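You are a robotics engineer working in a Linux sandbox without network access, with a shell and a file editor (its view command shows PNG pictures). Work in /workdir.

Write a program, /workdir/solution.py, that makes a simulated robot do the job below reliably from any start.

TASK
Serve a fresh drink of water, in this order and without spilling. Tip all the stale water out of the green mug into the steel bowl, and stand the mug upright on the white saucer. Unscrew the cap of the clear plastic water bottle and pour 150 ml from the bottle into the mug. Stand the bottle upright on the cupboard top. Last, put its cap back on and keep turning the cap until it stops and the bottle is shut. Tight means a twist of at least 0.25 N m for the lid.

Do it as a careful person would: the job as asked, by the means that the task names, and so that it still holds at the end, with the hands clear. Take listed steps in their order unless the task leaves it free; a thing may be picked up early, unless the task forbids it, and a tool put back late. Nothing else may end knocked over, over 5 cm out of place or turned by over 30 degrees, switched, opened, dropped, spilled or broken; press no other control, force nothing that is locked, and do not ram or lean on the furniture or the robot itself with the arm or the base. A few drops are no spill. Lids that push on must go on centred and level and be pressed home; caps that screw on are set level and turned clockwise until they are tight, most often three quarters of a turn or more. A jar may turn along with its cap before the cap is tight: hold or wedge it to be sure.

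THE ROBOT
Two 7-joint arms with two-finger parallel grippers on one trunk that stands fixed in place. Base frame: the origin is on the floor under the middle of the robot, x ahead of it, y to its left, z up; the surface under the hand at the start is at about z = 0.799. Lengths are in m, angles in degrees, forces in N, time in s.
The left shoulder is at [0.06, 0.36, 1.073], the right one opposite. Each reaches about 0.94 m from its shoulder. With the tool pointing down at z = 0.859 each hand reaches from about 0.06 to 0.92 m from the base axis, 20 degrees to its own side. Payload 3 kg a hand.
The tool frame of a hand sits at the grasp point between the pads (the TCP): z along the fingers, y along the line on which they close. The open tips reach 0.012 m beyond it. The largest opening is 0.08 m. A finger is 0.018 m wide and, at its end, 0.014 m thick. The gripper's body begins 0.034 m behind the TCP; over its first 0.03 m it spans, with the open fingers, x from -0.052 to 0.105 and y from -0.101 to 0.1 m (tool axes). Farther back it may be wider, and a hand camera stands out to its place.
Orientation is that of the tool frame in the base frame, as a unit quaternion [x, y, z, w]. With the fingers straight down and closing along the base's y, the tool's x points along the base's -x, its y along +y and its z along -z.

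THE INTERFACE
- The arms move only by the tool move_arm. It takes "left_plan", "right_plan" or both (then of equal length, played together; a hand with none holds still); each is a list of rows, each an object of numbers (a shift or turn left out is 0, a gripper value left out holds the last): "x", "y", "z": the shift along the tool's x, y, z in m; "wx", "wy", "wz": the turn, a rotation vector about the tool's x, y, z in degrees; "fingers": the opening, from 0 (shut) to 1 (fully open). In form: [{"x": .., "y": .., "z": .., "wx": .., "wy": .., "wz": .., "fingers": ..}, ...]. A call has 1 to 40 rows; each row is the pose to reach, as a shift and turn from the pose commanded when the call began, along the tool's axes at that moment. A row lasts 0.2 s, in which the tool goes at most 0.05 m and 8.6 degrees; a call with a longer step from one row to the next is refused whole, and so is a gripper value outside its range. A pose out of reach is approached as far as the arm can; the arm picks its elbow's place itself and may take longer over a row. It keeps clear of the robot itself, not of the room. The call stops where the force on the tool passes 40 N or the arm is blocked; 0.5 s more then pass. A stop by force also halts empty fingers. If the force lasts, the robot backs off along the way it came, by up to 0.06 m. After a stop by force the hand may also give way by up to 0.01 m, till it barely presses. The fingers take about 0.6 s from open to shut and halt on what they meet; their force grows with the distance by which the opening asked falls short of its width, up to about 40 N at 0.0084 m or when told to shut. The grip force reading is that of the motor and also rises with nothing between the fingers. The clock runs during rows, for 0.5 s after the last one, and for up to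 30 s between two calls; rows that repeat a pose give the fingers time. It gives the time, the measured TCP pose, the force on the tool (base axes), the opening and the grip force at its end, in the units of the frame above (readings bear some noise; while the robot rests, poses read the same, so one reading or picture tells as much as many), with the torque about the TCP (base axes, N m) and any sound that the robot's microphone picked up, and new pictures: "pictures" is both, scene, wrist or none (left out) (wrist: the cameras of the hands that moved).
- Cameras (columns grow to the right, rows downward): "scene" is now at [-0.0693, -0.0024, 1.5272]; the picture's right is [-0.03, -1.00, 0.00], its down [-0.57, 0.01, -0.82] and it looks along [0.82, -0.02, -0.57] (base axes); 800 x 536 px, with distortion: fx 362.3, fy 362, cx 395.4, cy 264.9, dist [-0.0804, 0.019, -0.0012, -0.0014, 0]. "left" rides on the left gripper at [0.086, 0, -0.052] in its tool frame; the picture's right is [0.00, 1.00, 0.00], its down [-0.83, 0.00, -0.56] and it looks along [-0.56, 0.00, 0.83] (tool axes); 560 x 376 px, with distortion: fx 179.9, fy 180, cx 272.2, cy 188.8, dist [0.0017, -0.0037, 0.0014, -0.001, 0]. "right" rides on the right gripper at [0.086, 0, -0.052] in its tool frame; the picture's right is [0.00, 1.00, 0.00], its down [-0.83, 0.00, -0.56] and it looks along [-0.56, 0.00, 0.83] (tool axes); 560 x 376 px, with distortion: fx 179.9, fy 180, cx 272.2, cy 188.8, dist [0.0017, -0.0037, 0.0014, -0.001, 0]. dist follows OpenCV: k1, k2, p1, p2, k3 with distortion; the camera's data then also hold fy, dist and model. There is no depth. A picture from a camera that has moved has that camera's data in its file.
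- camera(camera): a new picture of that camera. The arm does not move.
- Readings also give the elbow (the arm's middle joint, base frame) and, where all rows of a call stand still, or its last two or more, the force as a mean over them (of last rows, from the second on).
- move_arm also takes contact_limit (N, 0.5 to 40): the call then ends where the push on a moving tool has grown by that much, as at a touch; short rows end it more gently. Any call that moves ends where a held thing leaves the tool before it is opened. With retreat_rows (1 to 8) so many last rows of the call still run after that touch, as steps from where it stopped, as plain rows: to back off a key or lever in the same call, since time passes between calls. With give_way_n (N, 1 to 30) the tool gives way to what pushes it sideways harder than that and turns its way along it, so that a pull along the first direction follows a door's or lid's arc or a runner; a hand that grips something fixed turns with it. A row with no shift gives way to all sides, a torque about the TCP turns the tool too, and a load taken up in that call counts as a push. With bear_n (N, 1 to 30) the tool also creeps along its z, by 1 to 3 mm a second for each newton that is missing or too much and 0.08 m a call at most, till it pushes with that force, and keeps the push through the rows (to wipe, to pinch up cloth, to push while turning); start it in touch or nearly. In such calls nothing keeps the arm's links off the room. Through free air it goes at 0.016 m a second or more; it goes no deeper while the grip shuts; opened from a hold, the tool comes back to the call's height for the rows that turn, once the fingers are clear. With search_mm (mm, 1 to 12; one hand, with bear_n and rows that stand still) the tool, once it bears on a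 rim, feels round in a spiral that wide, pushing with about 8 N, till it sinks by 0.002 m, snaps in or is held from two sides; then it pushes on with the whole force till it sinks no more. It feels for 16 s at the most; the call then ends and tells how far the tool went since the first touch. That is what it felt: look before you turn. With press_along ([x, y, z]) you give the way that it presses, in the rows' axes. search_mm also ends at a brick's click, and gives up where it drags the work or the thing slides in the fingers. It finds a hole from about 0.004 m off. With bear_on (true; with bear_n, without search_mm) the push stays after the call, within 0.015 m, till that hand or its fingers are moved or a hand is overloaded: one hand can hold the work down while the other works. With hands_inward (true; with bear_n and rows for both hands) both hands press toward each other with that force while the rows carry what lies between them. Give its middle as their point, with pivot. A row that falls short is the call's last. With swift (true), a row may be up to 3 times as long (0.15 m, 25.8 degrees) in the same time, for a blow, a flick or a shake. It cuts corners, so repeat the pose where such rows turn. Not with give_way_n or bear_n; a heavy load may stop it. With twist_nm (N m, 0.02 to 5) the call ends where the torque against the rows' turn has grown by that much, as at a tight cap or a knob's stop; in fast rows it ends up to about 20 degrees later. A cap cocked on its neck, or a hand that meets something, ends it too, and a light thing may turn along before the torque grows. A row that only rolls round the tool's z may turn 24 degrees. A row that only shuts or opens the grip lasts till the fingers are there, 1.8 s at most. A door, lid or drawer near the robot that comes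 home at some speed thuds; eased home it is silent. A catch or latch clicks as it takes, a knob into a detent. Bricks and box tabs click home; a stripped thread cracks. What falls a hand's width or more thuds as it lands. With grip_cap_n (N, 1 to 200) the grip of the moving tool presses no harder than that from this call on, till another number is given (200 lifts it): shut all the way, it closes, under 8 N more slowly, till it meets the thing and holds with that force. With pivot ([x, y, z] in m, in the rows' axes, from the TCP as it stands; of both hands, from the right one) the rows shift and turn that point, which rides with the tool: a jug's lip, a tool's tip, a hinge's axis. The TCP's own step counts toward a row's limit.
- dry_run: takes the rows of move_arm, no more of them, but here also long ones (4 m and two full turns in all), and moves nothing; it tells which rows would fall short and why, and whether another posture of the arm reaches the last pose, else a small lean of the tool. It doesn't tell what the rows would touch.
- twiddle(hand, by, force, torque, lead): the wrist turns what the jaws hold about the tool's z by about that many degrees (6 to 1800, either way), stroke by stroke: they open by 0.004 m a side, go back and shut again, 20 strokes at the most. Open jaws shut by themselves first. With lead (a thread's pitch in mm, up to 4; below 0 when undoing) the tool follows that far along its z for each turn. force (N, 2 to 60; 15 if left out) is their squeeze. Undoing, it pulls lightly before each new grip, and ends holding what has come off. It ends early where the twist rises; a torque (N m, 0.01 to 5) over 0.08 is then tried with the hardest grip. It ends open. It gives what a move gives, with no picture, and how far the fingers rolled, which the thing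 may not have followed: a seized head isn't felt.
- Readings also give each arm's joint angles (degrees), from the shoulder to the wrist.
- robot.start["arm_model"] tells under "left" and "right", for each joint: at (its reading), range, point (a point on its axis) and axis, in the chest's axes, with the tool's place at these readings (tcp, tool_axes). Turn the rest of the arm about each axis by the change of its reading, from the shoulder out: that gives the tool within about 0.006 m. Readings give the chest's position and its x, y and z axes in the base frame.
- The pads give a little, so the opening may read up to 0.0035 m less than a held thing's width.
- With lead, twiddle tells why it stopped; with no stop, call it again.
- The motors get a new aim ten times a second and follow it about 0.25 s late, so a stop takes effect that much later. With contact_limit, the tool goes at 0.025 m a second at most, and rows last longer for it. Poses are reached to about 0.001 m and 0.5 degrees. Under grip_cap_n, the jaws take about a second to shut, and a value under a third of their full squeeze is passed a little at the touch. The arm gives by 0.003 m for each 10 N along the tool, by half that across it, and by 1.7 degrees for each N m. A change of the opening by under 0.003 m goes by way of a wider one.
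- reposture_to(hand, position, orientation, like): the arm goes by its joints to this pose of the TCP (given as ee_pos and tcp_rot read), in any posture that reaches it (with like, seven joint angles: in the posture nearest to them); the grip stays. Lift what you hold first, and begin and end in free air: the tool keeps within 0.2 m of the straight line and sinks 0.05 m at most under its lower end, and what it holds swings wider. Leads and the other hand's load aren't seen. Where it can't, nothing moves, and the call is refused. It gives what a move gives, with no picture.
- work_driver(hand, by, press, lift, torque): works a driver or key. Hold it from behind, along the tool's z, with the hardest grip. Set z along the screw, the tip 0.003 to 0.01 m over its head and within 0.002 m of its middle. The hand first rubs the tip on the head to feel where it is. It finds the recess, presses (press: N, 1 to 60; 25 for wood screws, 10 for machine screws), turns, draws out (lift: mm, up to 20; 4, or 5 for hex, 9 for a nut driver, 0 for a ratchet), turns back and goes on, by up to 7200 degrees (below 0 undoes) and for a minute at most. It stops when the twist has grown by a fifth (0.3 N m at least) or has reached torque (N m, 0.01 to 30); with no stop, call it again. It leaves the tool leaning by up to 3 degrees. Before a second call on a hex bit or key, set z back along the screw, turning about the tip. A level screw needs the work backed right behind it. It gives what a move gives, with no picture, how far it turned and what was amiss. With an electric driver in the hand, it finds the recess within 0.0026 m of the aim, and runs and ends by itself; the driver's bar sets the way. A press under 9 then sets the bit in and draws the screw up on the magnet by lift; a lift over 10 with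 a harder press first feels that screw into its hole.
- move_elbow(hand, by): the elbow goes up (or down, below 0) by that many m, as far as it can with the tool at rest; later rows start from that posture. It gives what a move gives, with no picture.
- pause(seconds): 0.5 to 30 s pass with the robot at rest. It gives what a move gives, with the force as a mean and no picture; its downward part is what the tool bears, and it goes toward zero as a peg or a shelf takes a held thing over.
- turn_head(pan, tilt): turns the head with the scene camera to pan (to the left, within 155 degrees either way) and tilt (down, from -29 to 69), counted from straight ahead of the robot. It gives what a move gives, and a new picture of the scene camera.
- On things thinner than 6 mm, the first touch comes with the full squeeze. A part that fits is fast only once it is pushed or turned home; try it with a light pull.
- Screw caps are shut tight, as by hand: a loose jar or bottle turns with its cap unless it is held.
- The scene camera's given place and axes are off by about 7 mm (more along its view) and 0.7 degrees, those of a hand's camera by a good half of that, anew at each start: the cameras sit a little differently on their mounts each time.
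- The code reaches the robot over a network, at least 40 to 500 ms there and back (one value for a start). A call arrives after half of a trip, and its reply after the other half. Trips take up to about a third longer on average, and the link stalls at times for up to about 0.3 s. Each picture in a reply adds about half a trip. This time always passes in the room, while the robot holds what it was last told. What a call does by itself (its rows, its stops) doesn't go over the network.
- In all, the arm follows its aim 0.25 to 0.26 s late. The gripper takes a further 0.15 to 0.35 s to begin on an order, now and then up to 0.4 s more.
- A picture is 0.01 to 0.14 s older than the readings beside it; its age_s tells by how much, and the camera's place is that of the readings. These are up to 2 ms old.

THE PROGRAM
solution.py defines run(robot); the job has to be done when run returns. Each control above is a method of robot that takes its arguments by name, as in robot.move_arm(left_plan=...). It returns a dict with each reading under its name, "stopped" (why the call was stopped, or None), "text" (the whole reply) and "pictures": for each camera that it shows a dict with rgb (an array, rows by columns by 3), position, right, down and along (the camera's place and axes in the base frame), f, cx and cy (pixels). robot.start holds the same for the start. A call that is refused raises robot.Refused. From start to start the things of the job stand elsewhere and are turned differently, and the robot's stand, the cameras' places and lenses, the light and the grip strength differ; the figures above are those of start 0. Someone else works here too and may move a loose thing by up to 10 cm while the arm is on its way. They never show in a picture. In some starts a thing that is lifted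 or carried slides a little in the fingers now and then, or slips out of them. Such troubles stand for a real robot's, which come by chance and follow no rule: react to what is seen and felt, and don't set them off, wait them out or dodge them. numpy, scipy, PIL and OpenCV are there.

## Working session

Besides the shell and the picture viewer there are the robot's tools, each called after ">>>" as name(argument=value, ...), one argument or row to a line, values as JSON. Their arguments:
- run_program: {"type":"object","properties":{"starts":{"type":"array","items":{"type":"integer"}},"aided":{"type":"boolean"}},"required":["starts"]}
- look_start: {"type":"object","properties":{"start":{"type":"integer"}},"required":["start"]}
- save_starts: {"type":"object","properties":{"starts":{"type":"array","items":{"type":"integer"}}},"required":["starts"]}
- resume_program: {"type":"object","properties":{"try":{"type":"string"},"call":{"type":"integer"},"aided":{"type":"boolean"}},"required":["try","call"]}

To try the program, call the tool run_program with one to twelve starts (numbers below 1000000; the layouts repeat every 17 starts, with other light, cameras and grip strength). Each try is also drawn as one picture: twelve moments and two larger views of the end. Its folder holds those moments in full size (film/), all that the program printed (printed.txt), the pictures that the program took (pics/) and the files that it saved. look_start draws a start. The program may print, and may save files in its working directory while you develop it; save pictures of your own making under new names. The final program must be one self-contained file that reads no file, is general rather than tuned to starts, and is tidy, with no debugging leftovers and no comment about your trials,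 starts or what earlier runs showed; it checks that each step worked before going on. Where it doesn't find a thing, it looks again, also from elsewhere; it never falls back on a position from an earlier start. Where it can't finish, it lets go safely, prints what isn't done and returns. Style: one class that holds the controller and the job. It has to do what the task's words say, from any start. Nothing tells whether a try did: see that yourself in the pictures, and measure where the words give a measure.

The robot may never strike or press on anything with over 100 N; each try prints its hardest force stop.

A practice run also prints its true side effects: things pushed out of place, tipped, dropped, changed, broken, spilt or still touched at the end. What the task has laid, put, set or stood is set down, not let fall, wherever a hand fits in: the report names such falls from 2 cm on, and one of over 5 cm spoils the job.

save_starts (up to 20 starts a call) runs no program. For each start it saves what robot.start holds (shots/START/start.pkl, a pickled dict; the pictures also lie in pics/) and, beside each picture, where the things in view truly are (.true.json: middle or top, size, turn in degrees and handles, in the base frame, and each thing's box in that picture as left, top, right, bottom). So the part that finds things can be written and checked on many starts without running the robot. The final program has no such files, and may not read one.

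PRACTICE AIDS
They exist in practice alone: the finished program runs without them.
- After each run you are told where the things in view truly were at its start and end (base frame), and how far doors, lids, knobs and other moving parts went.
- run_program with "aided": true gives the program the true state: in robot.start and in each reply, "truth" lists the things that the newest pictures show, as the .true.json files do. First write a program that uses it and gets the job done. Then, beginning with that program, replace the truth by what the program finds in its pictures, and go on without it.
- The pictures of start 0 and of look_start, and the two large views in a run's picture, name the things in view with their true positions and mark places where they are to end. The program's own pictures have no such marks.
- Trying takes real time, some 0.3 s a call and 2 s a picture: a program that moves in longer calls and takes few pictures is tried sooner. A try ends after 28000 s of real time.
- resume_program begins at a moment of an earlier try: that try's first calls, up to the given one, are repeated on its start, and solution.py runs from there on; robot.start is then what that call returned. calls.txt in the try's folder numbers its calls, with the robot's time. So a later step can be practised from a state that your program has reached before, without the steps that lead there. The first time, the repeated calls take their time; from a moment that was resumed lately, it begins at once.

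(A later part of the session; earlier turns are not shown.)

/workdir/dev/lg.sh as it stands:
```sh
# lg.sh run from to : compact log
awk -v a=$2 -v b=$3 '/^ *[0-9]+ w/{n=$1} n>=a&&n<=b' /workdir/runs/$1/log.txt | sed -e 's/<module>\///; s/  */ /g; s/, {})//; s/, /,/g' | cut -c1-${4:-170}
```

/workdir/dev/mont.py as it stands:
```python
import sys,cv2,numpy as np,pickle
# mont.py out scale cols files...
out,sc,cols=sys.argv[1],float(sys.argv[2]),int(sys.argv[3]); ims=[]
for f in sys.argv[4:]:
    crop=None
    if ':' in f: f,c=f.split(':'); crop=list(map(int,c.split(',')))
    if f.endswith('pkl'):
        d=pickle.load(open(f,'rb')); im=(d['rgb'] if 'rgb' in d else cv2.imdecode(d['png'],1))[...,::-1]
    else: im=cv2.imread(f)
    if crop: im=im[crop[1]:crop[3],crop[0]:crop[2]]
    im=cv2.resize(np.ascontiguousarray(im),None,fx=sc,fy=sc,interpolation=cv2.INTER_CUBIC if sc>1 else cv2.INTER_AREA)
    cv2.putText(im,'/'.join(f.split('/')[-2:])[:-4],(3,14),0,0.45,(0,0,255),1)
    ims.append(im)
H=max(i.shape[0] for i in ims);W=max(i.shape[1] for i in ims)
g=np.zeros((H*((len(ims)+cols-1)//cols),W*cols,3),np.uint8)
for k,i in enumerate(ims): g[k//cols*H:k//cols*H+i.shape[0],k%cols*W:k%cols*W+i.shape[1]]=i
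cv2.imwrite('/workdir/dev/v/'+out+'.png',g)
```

View /workdir/runs/008_start29/film.png

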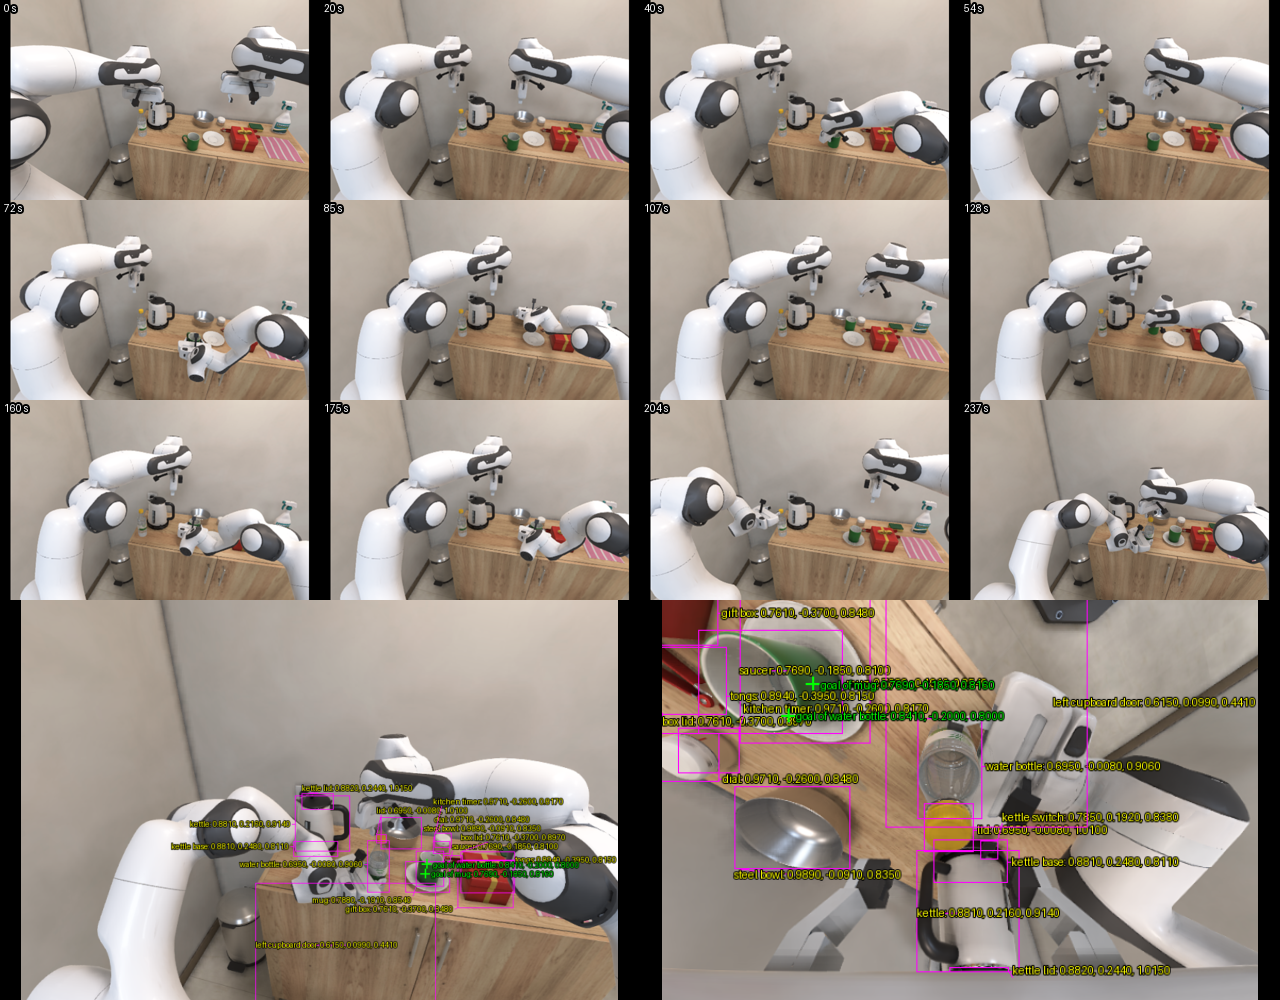

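```bash
cd /workdir/dev; bash lg.sh 008_start29 30 48 150 | grep -v camera; cat > slips.py <<'EOF'
# where held things sit relative to the hand, and unexplained jumps
import re,glob,sys,numpy as np
for f in sorted(glob.glob('/workdir/runs/%s*/log.txt'%sys.argv[1])):
    pos={};hand={};out=[];call=None
    L=open(f).read().split('\n')
    for l in L:
        m=re.match(r' *(\d+) w.*? t *([\d.]+) (\w+) +(\S+)(?: +([lr]) p\[(.*?)\].* w([\d.]+))?',l)
        if m:
            call=m.group(1),m.group(4).split('/')[-2:]
            if m.group(5): hand[m.group(5)]=(np.array(eval(m.group(6))),float(m.group(7)))
            continue
        m=re.match(r' +(mug|water bottle|saucer|steel bowl|lid) (.*)',l)
        if m:
            c,yaw,tilt,_=eval(m.group(2)); n=m.group(1); c=np.array(c)
            near=[(h,p) for h,(p,w) in hand.items() if np.linalg.norm(p-c)<0.07 and w<0.0792]
            if n in pos and n!='lid':
                if near and n in('mug','water bottle'):
                    dz=c[2]-near[0][1][2]; exp=-0.023 if n=='mug' else 0.036
                    if abs(dz-exp)>0.005 or tilt>4: out.append('%s %s %s dz %.3f tilt %d'%(call[0],call[1][-1],n,dz-exp,tilt))
                elif np.linalg.norm(c-pos[n])>0.004: out.append('%s %s %s MOVED %s'%(call[0],call[1][-1],n,(c-pos[n]).round(3)))
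            pos[n]=c
    print(f.split('/')[-2],out[:6])
EOF
python3 slips.py 007; python3 slips.py 008
```

```text
 31 w 130 t 65.9 move_arm serve_mug/take_mug/take r p[0.6225,-0.0455,0.8719] q[10,36,27,127,-150,78,-24] F[-0.2,0.7,0.4] w0.0801
 32 w 135 t 68.7 move_arm serve_mug/take_mug/take r p[0.6639,-0.0431,0.87] q[10,40,25,120,-152,73,-24] F[-0.2,0.1,0.0] w0.0801
 mug ([0.685,-0.032,0.847],37.0,0
 34 w 141 t 71.3 move_arm take_mug/take/grip r p[0.664,-0.0435,0.8701] q[10,40,25,120,-152,73,-24] F[-0.5,-0.4,-0.2] w0.0786
 35 w 149 t 73.8 move_arm serve_mug/take_mug/lift r p[0.6642,-0.0433,0.895] q[10,36,26,121,-151,70,-25] F[0.1,0.9,-4.1] w0.0788
 mug ([0.684,-0.033,0.848],36.0,1
 36 w 153 t 75.7 pause take_mug/lift/weigh 1 L[-0.08,0.14,-0.03] R[-0.26,0.03,-3.63]
 37 w 158 t 77.4 reposture take_mug/watch/reposture l p[0.694,0.1139,1.2] q[16,25,7,65,-3,90,-58] F[0.2,0.4,-1.1] w0.0797
 mug ([0.684,-0.032,0.848],36.0,1
 mug ([0.684,-0.033,0.848],36.0,1
 41 w 186 t 84.7 move_arm empty_mug/carry_to/carry r p[0.919,-0.1663,0.9658] q[2,56,19,68,-140,38,-48] F[-26.6,-4.0,4.4] w0.0778
 mug ([0.924,-0.161,0.913],19.0,27
 steel bowl ([0.99,-0.107,0.836],-89.0,1
 mug ([0.924,-0.162,0.913],19.0,27
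 43 w 197 t 87.0 move_arm empty_mug/carry_to/carry r p[0.9186,-0.1661,0.9666] q[2,56,20,69,-145,42,-45] F[-2.4,-0.1,0.2] w0.0777 STOP stopped in row 3
 mug ([0.927,-0.163,0.911],18.0,25
 steel bowl ([0.99,-0.101,0.838],-85.0,3
 44 w 204 t 88.3 move_arm free_hands/set_down r p[0.9187,-0.1666,0.9665] q[2,56,20,69,-145,42,-45] F[-2.2,-0.7,0.5] w0.0778 STOP stopped in row 2 (rig
 steel bowl ([0.99,-0.1,0.838],-85.0,3
 45 w 209 t 90.3 move_arm free_hands/let_go/grip r p[0.9184,-0.1664,0.9664] q[2,56,20,69,-144,42,-45] F[-1.1,-0.4,0.8] w0.0803
 mug ([0.926,-0.164,0.91],20.0,23
 46 w 222 t 92.3 move_arm free_hands/let_go r p[0.8597,-0.1573,0.971] q[2,45,20,88,-145,49,-39] F[-1.1,-0.2,0.1] w0.0803
 mug ([0.908,-0.17,0.847],-10.0,0
 steel bowl ([0.988,-0.096,0.835],-89.0,0
007_start18 ['16 lift mug dz -0.014 tilt 2', '17 weigh mug dz -0.015 tilt 2', '18 take_mug mug dz -0.014 tilt 2', '19 set_down mug dz -0.014 tilt 2', '20 grip mug dz -0.015 tilt 0']
007_start19 []
007_start20 []
007_start21 []
007_start22 []
007_start23 []
008_start24 ['65 grip mug MOVED [-0.018  0.027 -0.242]']
008_start25 ['70 grip water bottle MOVED [0.003 0.009 0.   ]']
008_start26 []
008_start27 ['20 take_mug mug dz -0.006 tilt 2', '21 set_down mug dz -0.006 tilt 1', '22 grip mug dz -0.007 tilt 0']
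008_start28 []
008_start29 ['35 lift mug dz -0.024 tilt 1', '38 look mug dz -0.024 tilt 1', '39 look mug dz -0.024 tilt 1', '41 carry mug dz -0.030 tilt 27', '41 carry steel bowl MOVED [0.035 0.009 0.001]', '42 look mug dz -0.030 tilt 27']
008_start30 []
008_start31 []
008_start32 []
008_start33 []
008_start34 []
008_start35 ['72 grip water bottle MOVED [-0.007 -0.006  0.   ]']
```

```bash
cd /workdir/dev; bash lg.sh 008_start25 66 73 150 | grep -v camera; bash lg.sh 008_start35 68 74 150 | grep -v camera; python3 - <<'EOF'
import pickle,glob,numpy as np
for d in sorted(glob.glob('/workdir/runs/00[678]_*')):
    first={};mv={}
    S=pickle.load(open(d+'/start.pkl','rb')); T0=S['truth']; T0=T0['things'] if isinstance(T0,dict) else T0
    for t in T0:
        if 'centre' in t: first[t['name']]=np.array(t['centre'])
    for f in sorted(glob.glob(d+'/p*.pkl')):
        for t in pickle.load(open(f,'rb'))['truth']:
            if 'centre' not in t: continue
            c=np.array(t['centre']); 
            first.setdefault(t['name'],c)
            if np.linalg.norm(c-first[t['name']])>0.004 and t['name'] not in mv: mv[t['name']]=f[-14:-4].strip('/')
    print(d[-7:],mv)
EOF
```

```text
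 66 w 274 t 124.6 move_arm serve_water/take_bottle/lift l p[0.6229,0.3507,0.8955] q[-23,24,10,140,135,76,8] F[0.1,-0.8,-3.7] w0.0599
 water bottle ([0.625,0.35,0.931],-17.0,0
 lid ([0.625,0.35,1.035],-17.0,0
 67 w 278 t 126.4 pause take_bottle/lift/weigh 1 L[0.04,-0.16,-4.04] R[0.16,0.16,0.23]
 68 w 288 t 130.2 move_arm take_bottle/stand_bottle/travel l p[0.6452,0.0744,0.8956] q[-5,34,23,125,141,64,5] F[-0.3,-0.6,-3.4] w0.0592
 water bottle ([0.647,0.072,0.931],-36.0,0
 lid ([0.647,0.072,1.035],-36.0,0
 69 w 297 t 133.2 move_arm take_bottle/stand_bottle/set_down l p[0.6451,0.0749,0.8708] q[-5,37,22,124,140,65,3] F[0.2,-0.2,-4.3] w0.0592 STOP stopped 
 water bottle ([0.647,0.073,0.907],-36.0,0
 lid ([0.646,0.072,1.01],-36.0,0
 70 w 300 t 134.5 move_arm take_bottle/stand_bottle/grip l p[0.6455,0.0749,0.8712] q[-5,37,22,124,140,65,3] F[1.3,0.5,-0.8] w0.0803
 water bottle ([0.65,0.082,0.907],-44.0,0
 lid ([0.65,0.081,1.01],-44.0,0
 71 w 302 t 135.5 move_arm serve_water/take_bottle/stand_bottle l p[0.6447,0.0747,0.8694] q[-5,37,22,124,140,65,3] F[0.7,1.2,1.5] w0.0803
 water bottle ([0.65,0.082,0.906],-44.0,0
 lid ([0.65,0.082,1.01],-44.0,0
 72 w 306 t 137.5 move_arm take_bottle/stand_bottle/grip l p[0.6451,0.0749,0.8692] q[-5,37,22,123,140,65,3] F[-0.1,0.5,0.8] w0.0609
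 water bottle ([0.645,0.076,0.907],-43.0,0
 lid ([0.645,0.076,1.01],-43.0,0
 water bottle ([0.644,0.076,0.906],-43.0,0
 lid ([0.644,0.076,1.01],-43.0,0
 68 w 240 t 106.3 move_arm serve_water/take_bottle/lift l p[0.6257,0.2598,0.8942] q[-9,25,6,138,135,76,10] F[0.6,0.4,-4.5] w0.0592
 water bottle ([0.626,0.259,0.931],-2.0,0
 lid ([0.626,0.259,1.034],-2.0,0
 69 w 245 t 107.9 pause take_bottle/lift/weigh 1 L[0.16,-0.01,-4.35] R[0.15,-0.03,-0.08]
 water bottle ([0.626,0.26,0.931],-2.0,0
 lid ([0.626,0.26,1.035],-2.0,0
 70 w 253 t 110.7 move_arm take_bottle/stand_bottle/travel l p[0.6447,0.0762,0.8946] q[2,32,15,126,142,67,7] F[0.3,-0.2,-3.9] w0.0589
 water bottle ([0.645,0.076,0.931],-9.0,0
 lid ([0.645,0.076,1.034],-9.0,0
 71 w 260 t 113.4 move_arm take_bottle/stand_bottle/set_down l p[0.6453,0.0764,0.87] q[2,36,15,124,142,68,6] F[0.6,0.0,-3.6] w0.0589 STOP stopped in r
 water bottle ([0.646,0.076,0.907],-9.0,0
 lid ([0.646,0.076,1.01],-9.0,0
 72 w 264 t 114.6 move_arm take_bottle/stand_bottle/grip l p[0.645,0.0764,0.8703] q[2,36,15,124,142,68,6] F[-0.5,-0.5,0.6] w0.0802
 water bottle ([0.639,0.07,0.907],-11.0,0
 lid ([0.64,0.07,1.01],-11.0,0
 73 w 265 t 115.4 move_arm serve_water/take_bottle/stand_bottle l p[0.645,0.0769,0.8702] q[2,36,15,124,142,68,6] F[-0.7,-1.6,0.0] w0.0802
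 water bottle ([0.64,0.07,0.907],-11.0,0
 74 w 270 t 117.1 move_arm take_bottle/stand_bottle/grip l p[0.6449,0.0767,0.8702] q[2,36,15,124,142,68,6] F[0.0,-0.8,0.7] w0.0588
 water bottle ([0.646,0.076,0.906],-10.0,0
 lid ([0.646,0.076,1.01],-10.0,0
start17 {'mug': 'p022_right', 'water bottle': 'p070_right', 'lid': 'p070_right'}
start18 {'mug': 'p022_left', 'water bottle': 'p073_left', 'lid': 'p073_left'}
start19 {'mug': 'p023_left', 'water bottle': 'p074_left', 'lid': 'p074_left'}
start20 {'mug': 'p020_left', 'water bottle': 'p055_left', 'lid': 'p055_left'}
start21 {'mug': 'p022_right', 'water bottle': 'p072_left', 'lid': 'p072_left'}
start22 {'mug': 'p022_right', 'water bottle': 'p072_left', 'lid': 'p072_left'}
start23 {'mug': 'p020_left', 'water bottle': 'p055_left', 'lid': 'p055_left'}
start24 {'mug': 'p023_left'}
start25 {'mug': 'p022_left', 'water bottle': 'p073_left', 'lid': 'p073_left'}
start26 {'mug': 'p022_right', 'water bottle': 'p072_left', 'lid': 'p072_left'}
start27 {'mug': 'p024_left', 'water bottle': 'p075_left', 'lid': 'p075_left'}
start28 {'mug': 'p021_left', 'water bottle': 'p056_left', 'lid': 'p056_left'}
start29 {'mug': 'p023_right', 'steel bowl': 'p042_left', 'water bottle': 'p118_left', 'lid': 'p118_left'}
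start30 {'mug': 'p019_left', 'water bottle': 'p054_left', 'lid': 'p054_left'}
start31 {'mug': 'p022_left', 'water bottle': 'p073_left', 'lid': 'p073_left'}
start32 {'mug': 'p022_right', 'water bottle': 'p096_left', 'lid': 'p096_left'}
start33 {'mug': 'p023_right', 'water bottle': 'p073_left', 'lid': 'p073_left'}
start34 {'mug': 'p022_right', 'water bottle': 'p072_left', 'lid': 'p072_left'}
start35 {'mug': 'p024_left', 'water bottle': 'p075_left', 'lid': 'p075_left'}
```

```bash
cd /workdir/dev; cat > data.py <<'EOF'
import pickle,glob,cv2,numpy as np,os
np.set_printoptions(precision=3,suppress=True,linewidth=200)
def load(f):
    d=pickle.load(open(f,'rb'))
    if 'rgb' not in d: d['rgb']=cv2.imdecode(d['png'],1)
    d['file']=f; d['T']={t['name']:t for t in d['truth']}
    return d
def runs(pat='00[678]'): return sorted(glob.glob('/workdir/runs/%s_*'%pat))
def pics(run): return sorted(glob.glob(run+'/p[0-9]*.pkl'))
def project(c, P):
    P = np.asarray(P, float) - c['position']
    x, y, z = P @ c['right'], P @ c['down'], P @ c['along']
    x = x / z; y = y / z; r2 = x * x + y * y; k1, k2, p1, p2, k3 = c['dist']
    g = 1 + r2 * (k1 + r2 * (k2 + r2 * k3))
    return np.stack([c['f'] * (x * g + 2 * p1 * x * y + p2 * (r2 + 2 * x * x)) + c['cx'], c['fy'] * (y * g + p1 * (r2 + 2 * y * y) + 2 * p2 * x * y) + c['cy']], -1)
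def mugxy(T):
    m=T['mug']; a=np.radians(m['yaw']); return np.array(m['centre'][:2])-0.019*np.array([np.cos(a),np.sin(a)])
EOF
cat > st1.py <<'EOF'
from data import *
for r in runs():
    for f in pics(r)[:3]:
        d=load(f);T=d['T']; im=d['rgb'].astype(float)+2
        def col(P):
            px=project(d,P).round().astype(int).reshape(-1,2); ok=(px[:,0]>=0)&(px[:,0]<im.shape[1])&(px[:,1]>=0)&(px[:,1]<im.shape[0])
            if not ok.any(): return np.full(3,np.nan)
            c=im[px[ok,1],px[ok,0]]; return np.median(np.c_[np.log(c[:,0]/c[:,1]),np.log(c[:,2]/c[:,1]),c[:,1]],0)
        g=np.mgrid[0.65:0.95:0.02,-0.2:0.3:0.02].reshape(2,-1).T; wood=col(np.c_[g,np.full(len(g),.8)])
        s='%s %-5s wood %5.2f %5.2f %3.0f'%(r[-2:],d['cam'],*wood)
        disc=np.mgrid[-1:1:5j,-1:1:5j].reshape(2,-1).T
        def at(xy,z,rr): return col(np.c_[xy+disc*rr,np.full(25,z)])
        m=mugxy(T); u=d['position'][:2]-m; u/=np.linalg.norm(u)
        for n,c in (('mug',at(m+u*0.039,0.85,0.004)),('in',at(m,0.895,0.015)),('cap',at(T['lid']['centre'][:2],1.016,0.004) if 'lid' in T else wood*np.nan),('sau',at(T['saucer']['centre'][:2],0.81,0.04)),('bowl',at(T['steel bowl']['centre'][:2],0.871,0.04))):
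            s+=' |%s %5.2f %5.2f %.2f'%(n,c[0]-wood[0],c[1]-wood[1],c[2]/wood[2])
        if int(r[-2:])%2==0 or d['cam']=='right': print(s)
EOF
python3 st1.py
```

```text
17 right wood  0.09 -0.18 124 |mug -0.82 -0.50 0.59 |in -0.16  0.17 0.95 |cap -0.01 -0.32 1.32 |sau -0.15  0.23 1.38 |bowl -0.18  0.26 1.19
18 left  wood  0.16 -0.23 140 |mug -0.70 -0.64 0.44 |in -0.18  0.10 0.61 |cap  0.01 -0.53 1.43 |sau -0.14  0.20 1.27 |bowl -0.16  0.23 0.81
18 right wood  0.19 -0.27 143 |mug -0.72 -0.49 0.52 |in -0.17  0.17 0.85 |cap  0.03 -0.82 1.36 |sau -0.16  0.24 1.31 |bowl -0.18  0.26 0.92
18 scene wood  0.18 -0.29 135 |mug -0.98 -0.43 0.59 |in -0.24  0.24 0.92 |cap  0.04 -1.01 1.30 |sau -0.16  0.24 1.27 |bowl -0.22  0.31 1.22
19 right wood  0.14 -0.24 158 |mug -0.89 -0.48 0.55 |in -0.16  0.17 0.98 |cap -0.12  0.14 1.04 |sau -0.15  0.23 1.37 |bowl -0.17  0.24 0.99
20 left  wood  0.13 -0.18 169 |mug -0.54 -0.49 0.50 |in -0.13  0.10 0.68 |cap  0.02 -0.34 1.30 |sau -0.14  0.19 1.30 |bowl -0.15  0.19 0.79
20 right wood  0.16 -0.25 142 |mug -0.85 -0.54 0.58 |in -0.16  0.15 0.93 |cap -0.03 -0.21 1.18 |sau -0.15  0.23 1.33 |bowl -0.16  0.25 0.97
20 scene wood  0.18 -0.28 155 |mug -0.88 -0.43 0.62 |in -0.24  0.19 0.95 |cap  0.03 -0.65 0.91 |sau -0.16  0.23 1.28 |bowl -0.17  0.25 0.87
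21 right wood  0.19 -0.31 143 |mug -0.65 -0.35 0.64 |in -0.14  0.18 0.92 |cap  0.02 -0.92 1.45 |sau -0.15  0.23 1.35 |bowl -0.16  0.26 0.98
22 left  wood  0.14 -0.16 131 |mug -0.75 -0.66 0.44 |in -0.11  0.07 0.69 |cap  0.06 -0.81 1.44 |sau -0.12  0.16 1.29 |bowl -0.14  0.19 0.75
22 right wood  0.17 -0.24 123 |mug -0.74 -0.50 0.54 |in -0.17  0.18 0.82 |cap  0.07 -1.14 1.20 |sau -0.15  0.23 1.32 |bowl -0.17  0.26 1.02
22 scene wood  0.13 -0.20 127 |mug -0.90 -0.50 0.51 |in -0.18  0.19 0.92 |cap  0.04 -0.84 1.40 |sau -0.15  0.22 1.31 |bowl -0.18  0.26 1.17
23 right wood  0.17 -0.25 144 |mug -0.84 -0.54 0.60 |in -0.17  0.16 0.99 |cap -0.03 -0.22 1.02 |sau -0.17  0.24 1.56 |bowl -0.17  0.25 0.97
24 left  wood  0.20 -0.26 127 |mug -0.42 -0.45 0.49 |in -0.13  0.13 0.69 |cap  0.01 -0.60 1.50 |sau -0.14  0.20 1.39 |bowl -0.16  0.23 0.83
24 right wood  0.20 -0.28 146 |mug -0.85 -0.55 0.53 |in -0.15  0.18 1.05 |cap -0.00 -0.98 1.44 |sau -0.16  0.24 1.42 |bowl -0.17  0.28 0.94
24 scene wood  0.19 -0.27 130 |mug -0.87 -0.45 0.60 |in -0.20  0.24 1.05 |cap -0.00  0.00 1.03 |sau -0.16  0.24 1.39 |bowl -0.19  0.28 0.89
25 right wood  0.15 -0.24 124 |mug -0.75 -0.49 0.54 |in -0.16  0.19 0.79 |cap  0.07 -1.01 0.98 |sau -0.16  0.24 1.31 |bowl -0.17  0.26 0.92
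26 left  wood  0.07 -0.13 120 |mug -0.89 -0.61 0.35 |in -0.18  0.11 0.71 |cap  0.09 -0.90 1.35 |sau -0.11  0.16 1.31 |bowl -0.13  0.18 0.82
26 right wood  0.07 -0.18 125 |mug -0.75 -0.37 0.66 |in -0.18  0.16 0.78 |cap  0.07 -0.90 1.40 |sau -0.13  0.21 1.35 |bowl -0.15  0.24 0.94
26 scene wood  0.16 -0.21 126 |mug -0.88 -0.38 0.66 |in -0.22  0.19 1.02 |cap -0.08  0.04 1.17 |sau -0.15  0.23 1.33 |bowl -0.18  0.25 1.01
27 right wood  0.17 -0.26 147 |mug -0.83 -0.54 0.59 |in -0.15  0.17 1.03 |cap -0.04 -0.13 1.22 |sau -0.16  0.23 1.45 |bowl -0.17  0.26 0.97
28 left  wood  0.15 -0.20 149 |mug -0.69 -0.57 0.46 |in -0.13  0.10 0.73 |cap  0.00 -0.29 1.48 |sau -0.14  0.20 1.34 |bowl -0.15  0.20 0.81
28 right wood  0.16 -0.26 128 |mug -0.78 -0.52 0.57 |in -0.15  0.18 0.95 |cap -0.10  0.05 1.12 |sau -0.16  0.24 1.38 |bowl -0.17  0.25 1.00
28 scene wood  0.16 -0.25 137 |mug -0.90 -0.39 0.60 |in -0.19  0.22 1.06 |cap -0.09 -0.01 0.55 |sau -0.16  0.24 1.36 |bowl -0.19  0.28 1.18
29 right wood  0.20 -0.28 144 |mug -0.65 -0.41 0.58 |in -0.15  0.18 0.80 |cap  0.02 -0.68 1.26 |sau -0.16  0.24 1.38 |bowl -0.18  0.27 0.92
30 left  wood  0.12 -0.19 144 |mug -0.72 -0.61 0.46 |in -0.11  0.06 0.80 |cap  0.07 -0.95 1.45 |sau -0.11  0.17 1.44 |bowl -0.13  0.19 0.87
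30 right wood  0.20 -0.29 124 |mug -0.71 -0.50 0.57 |in -0.14  0.17 0.95 |cap -0.01 -0.43 1.41 |sau -0.16  0.24 1.48 |bowl -0.18  0.27 0.94
30 scene wood  0.09 -0.22 152 |mug -0.91 -0.43 0.60 |in -0.18  0.21 1.01 |cap  0.05 -1.07 1.42 |sau -0.16  0.24 1.44 |bowl -0.18  0.26 1.21
31 right wood  0.22 -0.27 133 |mug -0.84 -0.49 0.61 |in -0.18  0.19 1.05 |cap -0.14  0.20 1.11 |sau -0.17  0.23 1.41 |bowl -0.19  0.27 1.00
32 left  wood  0.21 -0.24 127 |mug -0.74 -0.64 0.46 |in -0.19  0.07 0.61 |cap  0.05 -0.95 1.50 |sau -0.13  0.18 1.40 |bowl -0.15  0.20 0.92
32 right wood  0.20 -0.27 156 |mug -0.77 -0.48 0.60 |in -0.18  0.16 0.80 |cap -0.03 -0.89 1.39 |sau -0.15  0.24 1.37 |bowl -0.17  0.25 0.95
32 scene wood  0.20 -0.26 134 |mug -0.91 -0.47 0.54 |in -0.21  0.23 1.05 |cap  0.04 -1.06 1.40 |sau -0.15  0.24 1.34 |bowl -0.20  0.28 1.32
33 right wood  0.17 -0.27 141 |mug -0.70 -0.44 0.53 |in -0.17  0.17 0.88 |cap  0.03 -0.88 1.34 |sau -0.16  0.23 1.37 |bowl -0.17  0.26 0.97
34 left  wood  0.20 -0.23 151 |mug -0.14  0.18 0.89 |in -0.08 -0.05 0.77 |cap -0.01 -0.90 1.40 |sau -0.14  0.20 1.30 |bowl -0.16  0.22 0.90
34 right wood  0.15 -0.23 153 |mug -0.78 -0.49 0.56 |in -0.16  0.17 0.93 |cap -0.00 -0.84 1.43 |sau -0.15  0.23 1.35 |bowl -0.17  0.25 1.01
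34 scene wood  0.20 -0.25  97 |mug -1.02 -0.53 0.49 |in -0.24  0.24 0.96 |cap  0.02 -0.76 1.47 |sau -0.16  0.24 1.37 |bowl -0.20  0.29 1.26
35 right wood  0.23 -0.29 141 |mug -0.73 -0.51 0.50 |in -0.14  0.16 0.96 |cap -0.05 -0.15 1.26 |sau -0.16  0.23 1.30 |bowl -0.17  0.26 0.96
```

```bash
cd /workdir/dev; python3 mont.py a 0.75 4 $(for s in 007_start19 007_start23 008_start26 008_start29 008_start31 008_start33 008_start30 008_start24; do echo ../runs/$s/p003_left.pkl ../runs/$s/p004_right.pkl; done)
```

```text
Traceback (most recent call last):
  File "/workdir/dev/mont.py", line 8, in <module>
    d=pickle.load(open(f,'rb')); im=(d['rgb'] if 'rgb' in d else cv2.imdecode(d['png'],1))[...,::-1]
                  ~~~~^^^^^^^^
FileNotFoundError: [Errno 2] No such file or directory: '../runs/007_start19/p003_left.pkl'
```

View /workdir/dev/v/a.png

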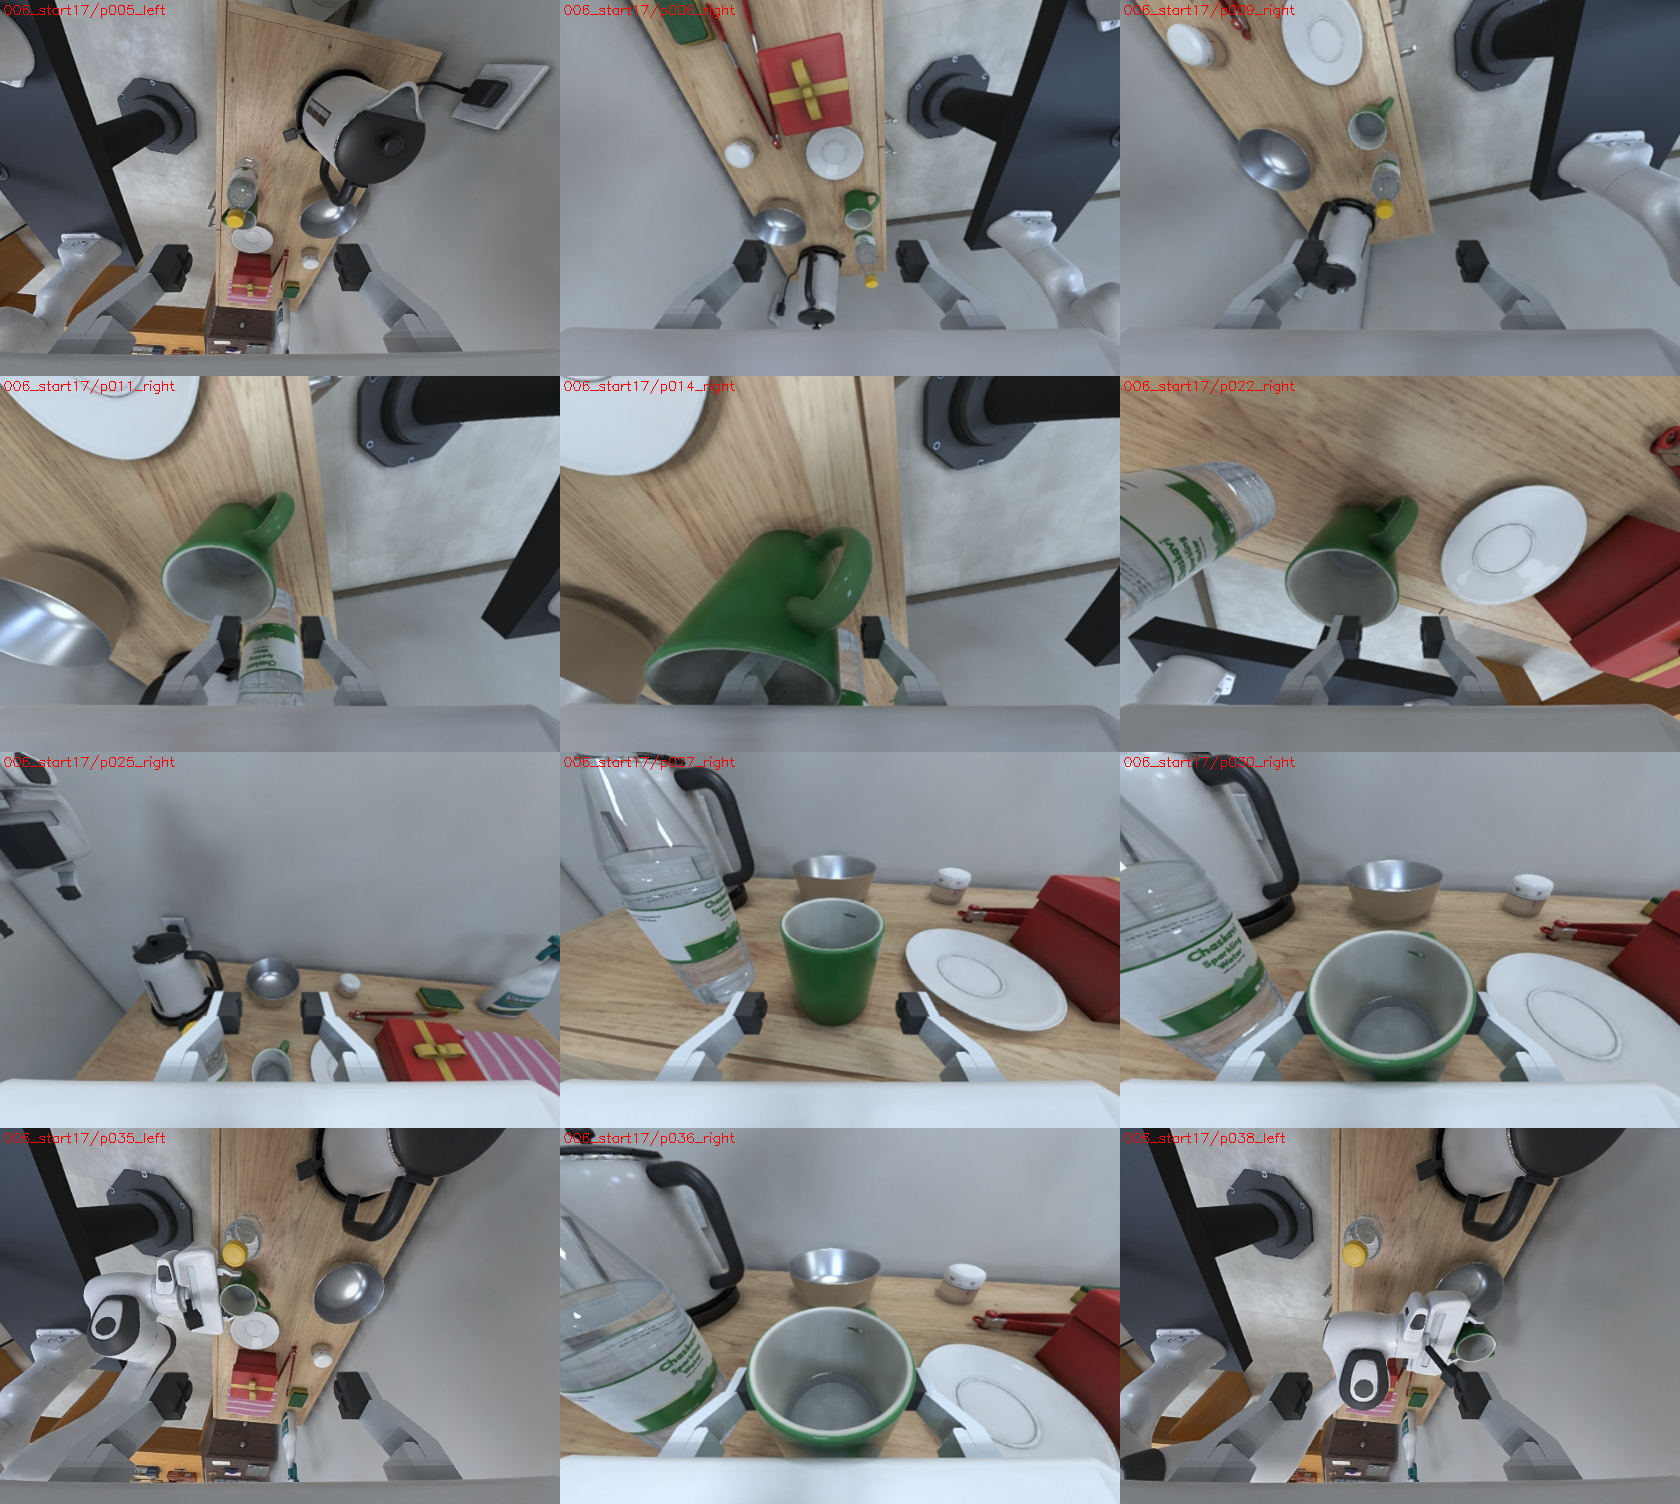

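```bash
cd /workdir/dev; python3 mont.py a 0.7 4 $(for s in 007_start23 008_start26 008_start29 008_start31 008_start33 008_start24; do ls ../runs/$s/p0*.pkl | head -2; done)
```

```text
(no output)
```

View /workdir/dev/v/a.png

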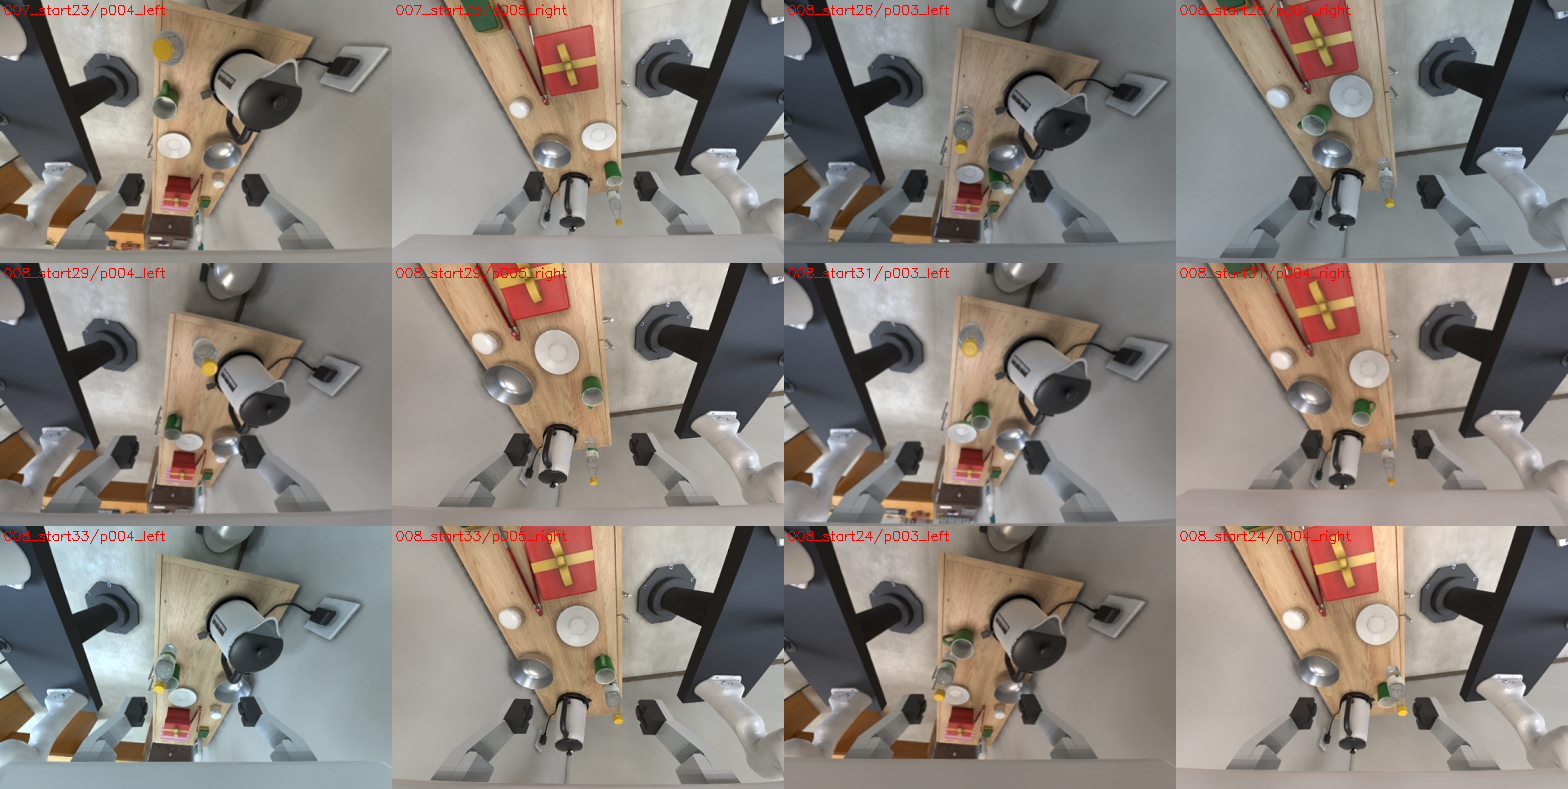

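```bash
cd /workdir/dev; python3 - <<'EOF'
from data import *
ims=[]
for s in ('007_start23','008_start26','008_start31','008_start33'):
    r='/workdir/runs/'+s; S=pickle.load(open(r+'/start.pkl','rb'))
    for f in pics(r)[:2]:
        d=load(f); a=d['rgb']; b=S['pictures'][d['cam']]['rgb']
        row=np.hstack([x[225:310,130:420] for x in (a,b,np.maximum(a,b))])
        ims.append(row)
im=np.vstack(ims)[...,::-1]; cv2.imwrite('v/a.png',cv2.resize(im,None,fx=1.8,fy=1.8,interpolation=cv2.INTER_CUBIC))
EOF
```

```text
(no output)
```

View /workdir/dev/v/a.png

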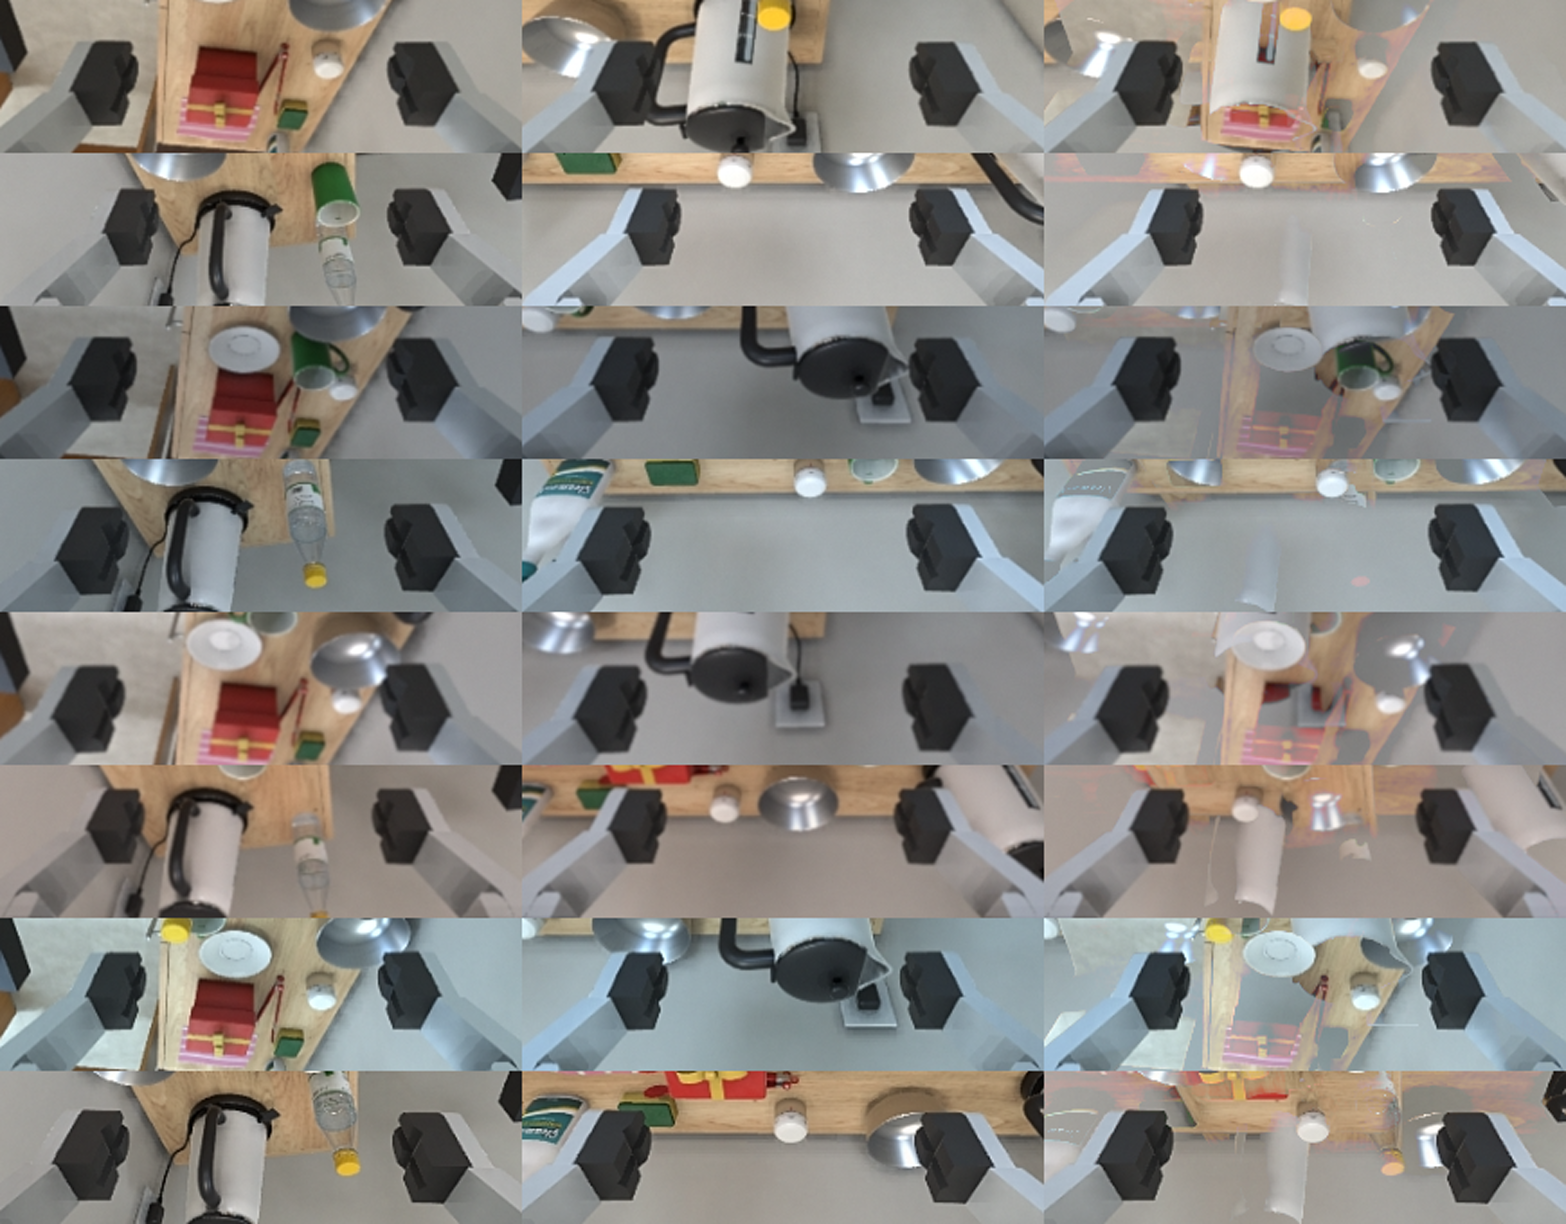

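```bash
cd /workdir/dev; python3 mont.py a 0.7 4 $(for s in 007_start23 008_start26 008_start31 008_start33; do ls ../runs/$s/p0*_left.pkl | tail -5 | sed 4d; done); python3 - <<'EOF'
from data import *
ims=[]
for s in ('007_start23','008_start26','008_start31'):
    fs=[f for f in pics('/workdir/runs/'+s) if 'left' in f]; d=load(fs[-3]); b=np.array(d['T']['water bottle']['centre'][:2])
    az=np.arctan2(*(d['position'][:2]-b)[::-1]); A,Z=np.meshgrid(az+np.radians(np.arange(-75,75,0.5)),0.8+np.arange(0.16,0,-0.0004))
    px=project(d,np.stack([b[0]+0.0315*np.cos(A),b[1]+0.0315*np.sin(A),Z],-1)).astype('f'); im=cv2.remap(d['rgb'],px[...,0],px[...,1],cv2.INTER_CUBIC)
    for z in range(0,160,10): cv2.putText(im,str(z),(0,int((160-z)/0.4)+3),0,0.35,(255,0,0)); cv2.line(im,(25,int((160-z)/0.4)),(32,int((160-z)/0.4)),(255,0,0))
    ims.append(im)
cv2.imwrite('v/b.png',np.hstack(ims)[...,::-1])
EOF
```

```text
(no output)
```

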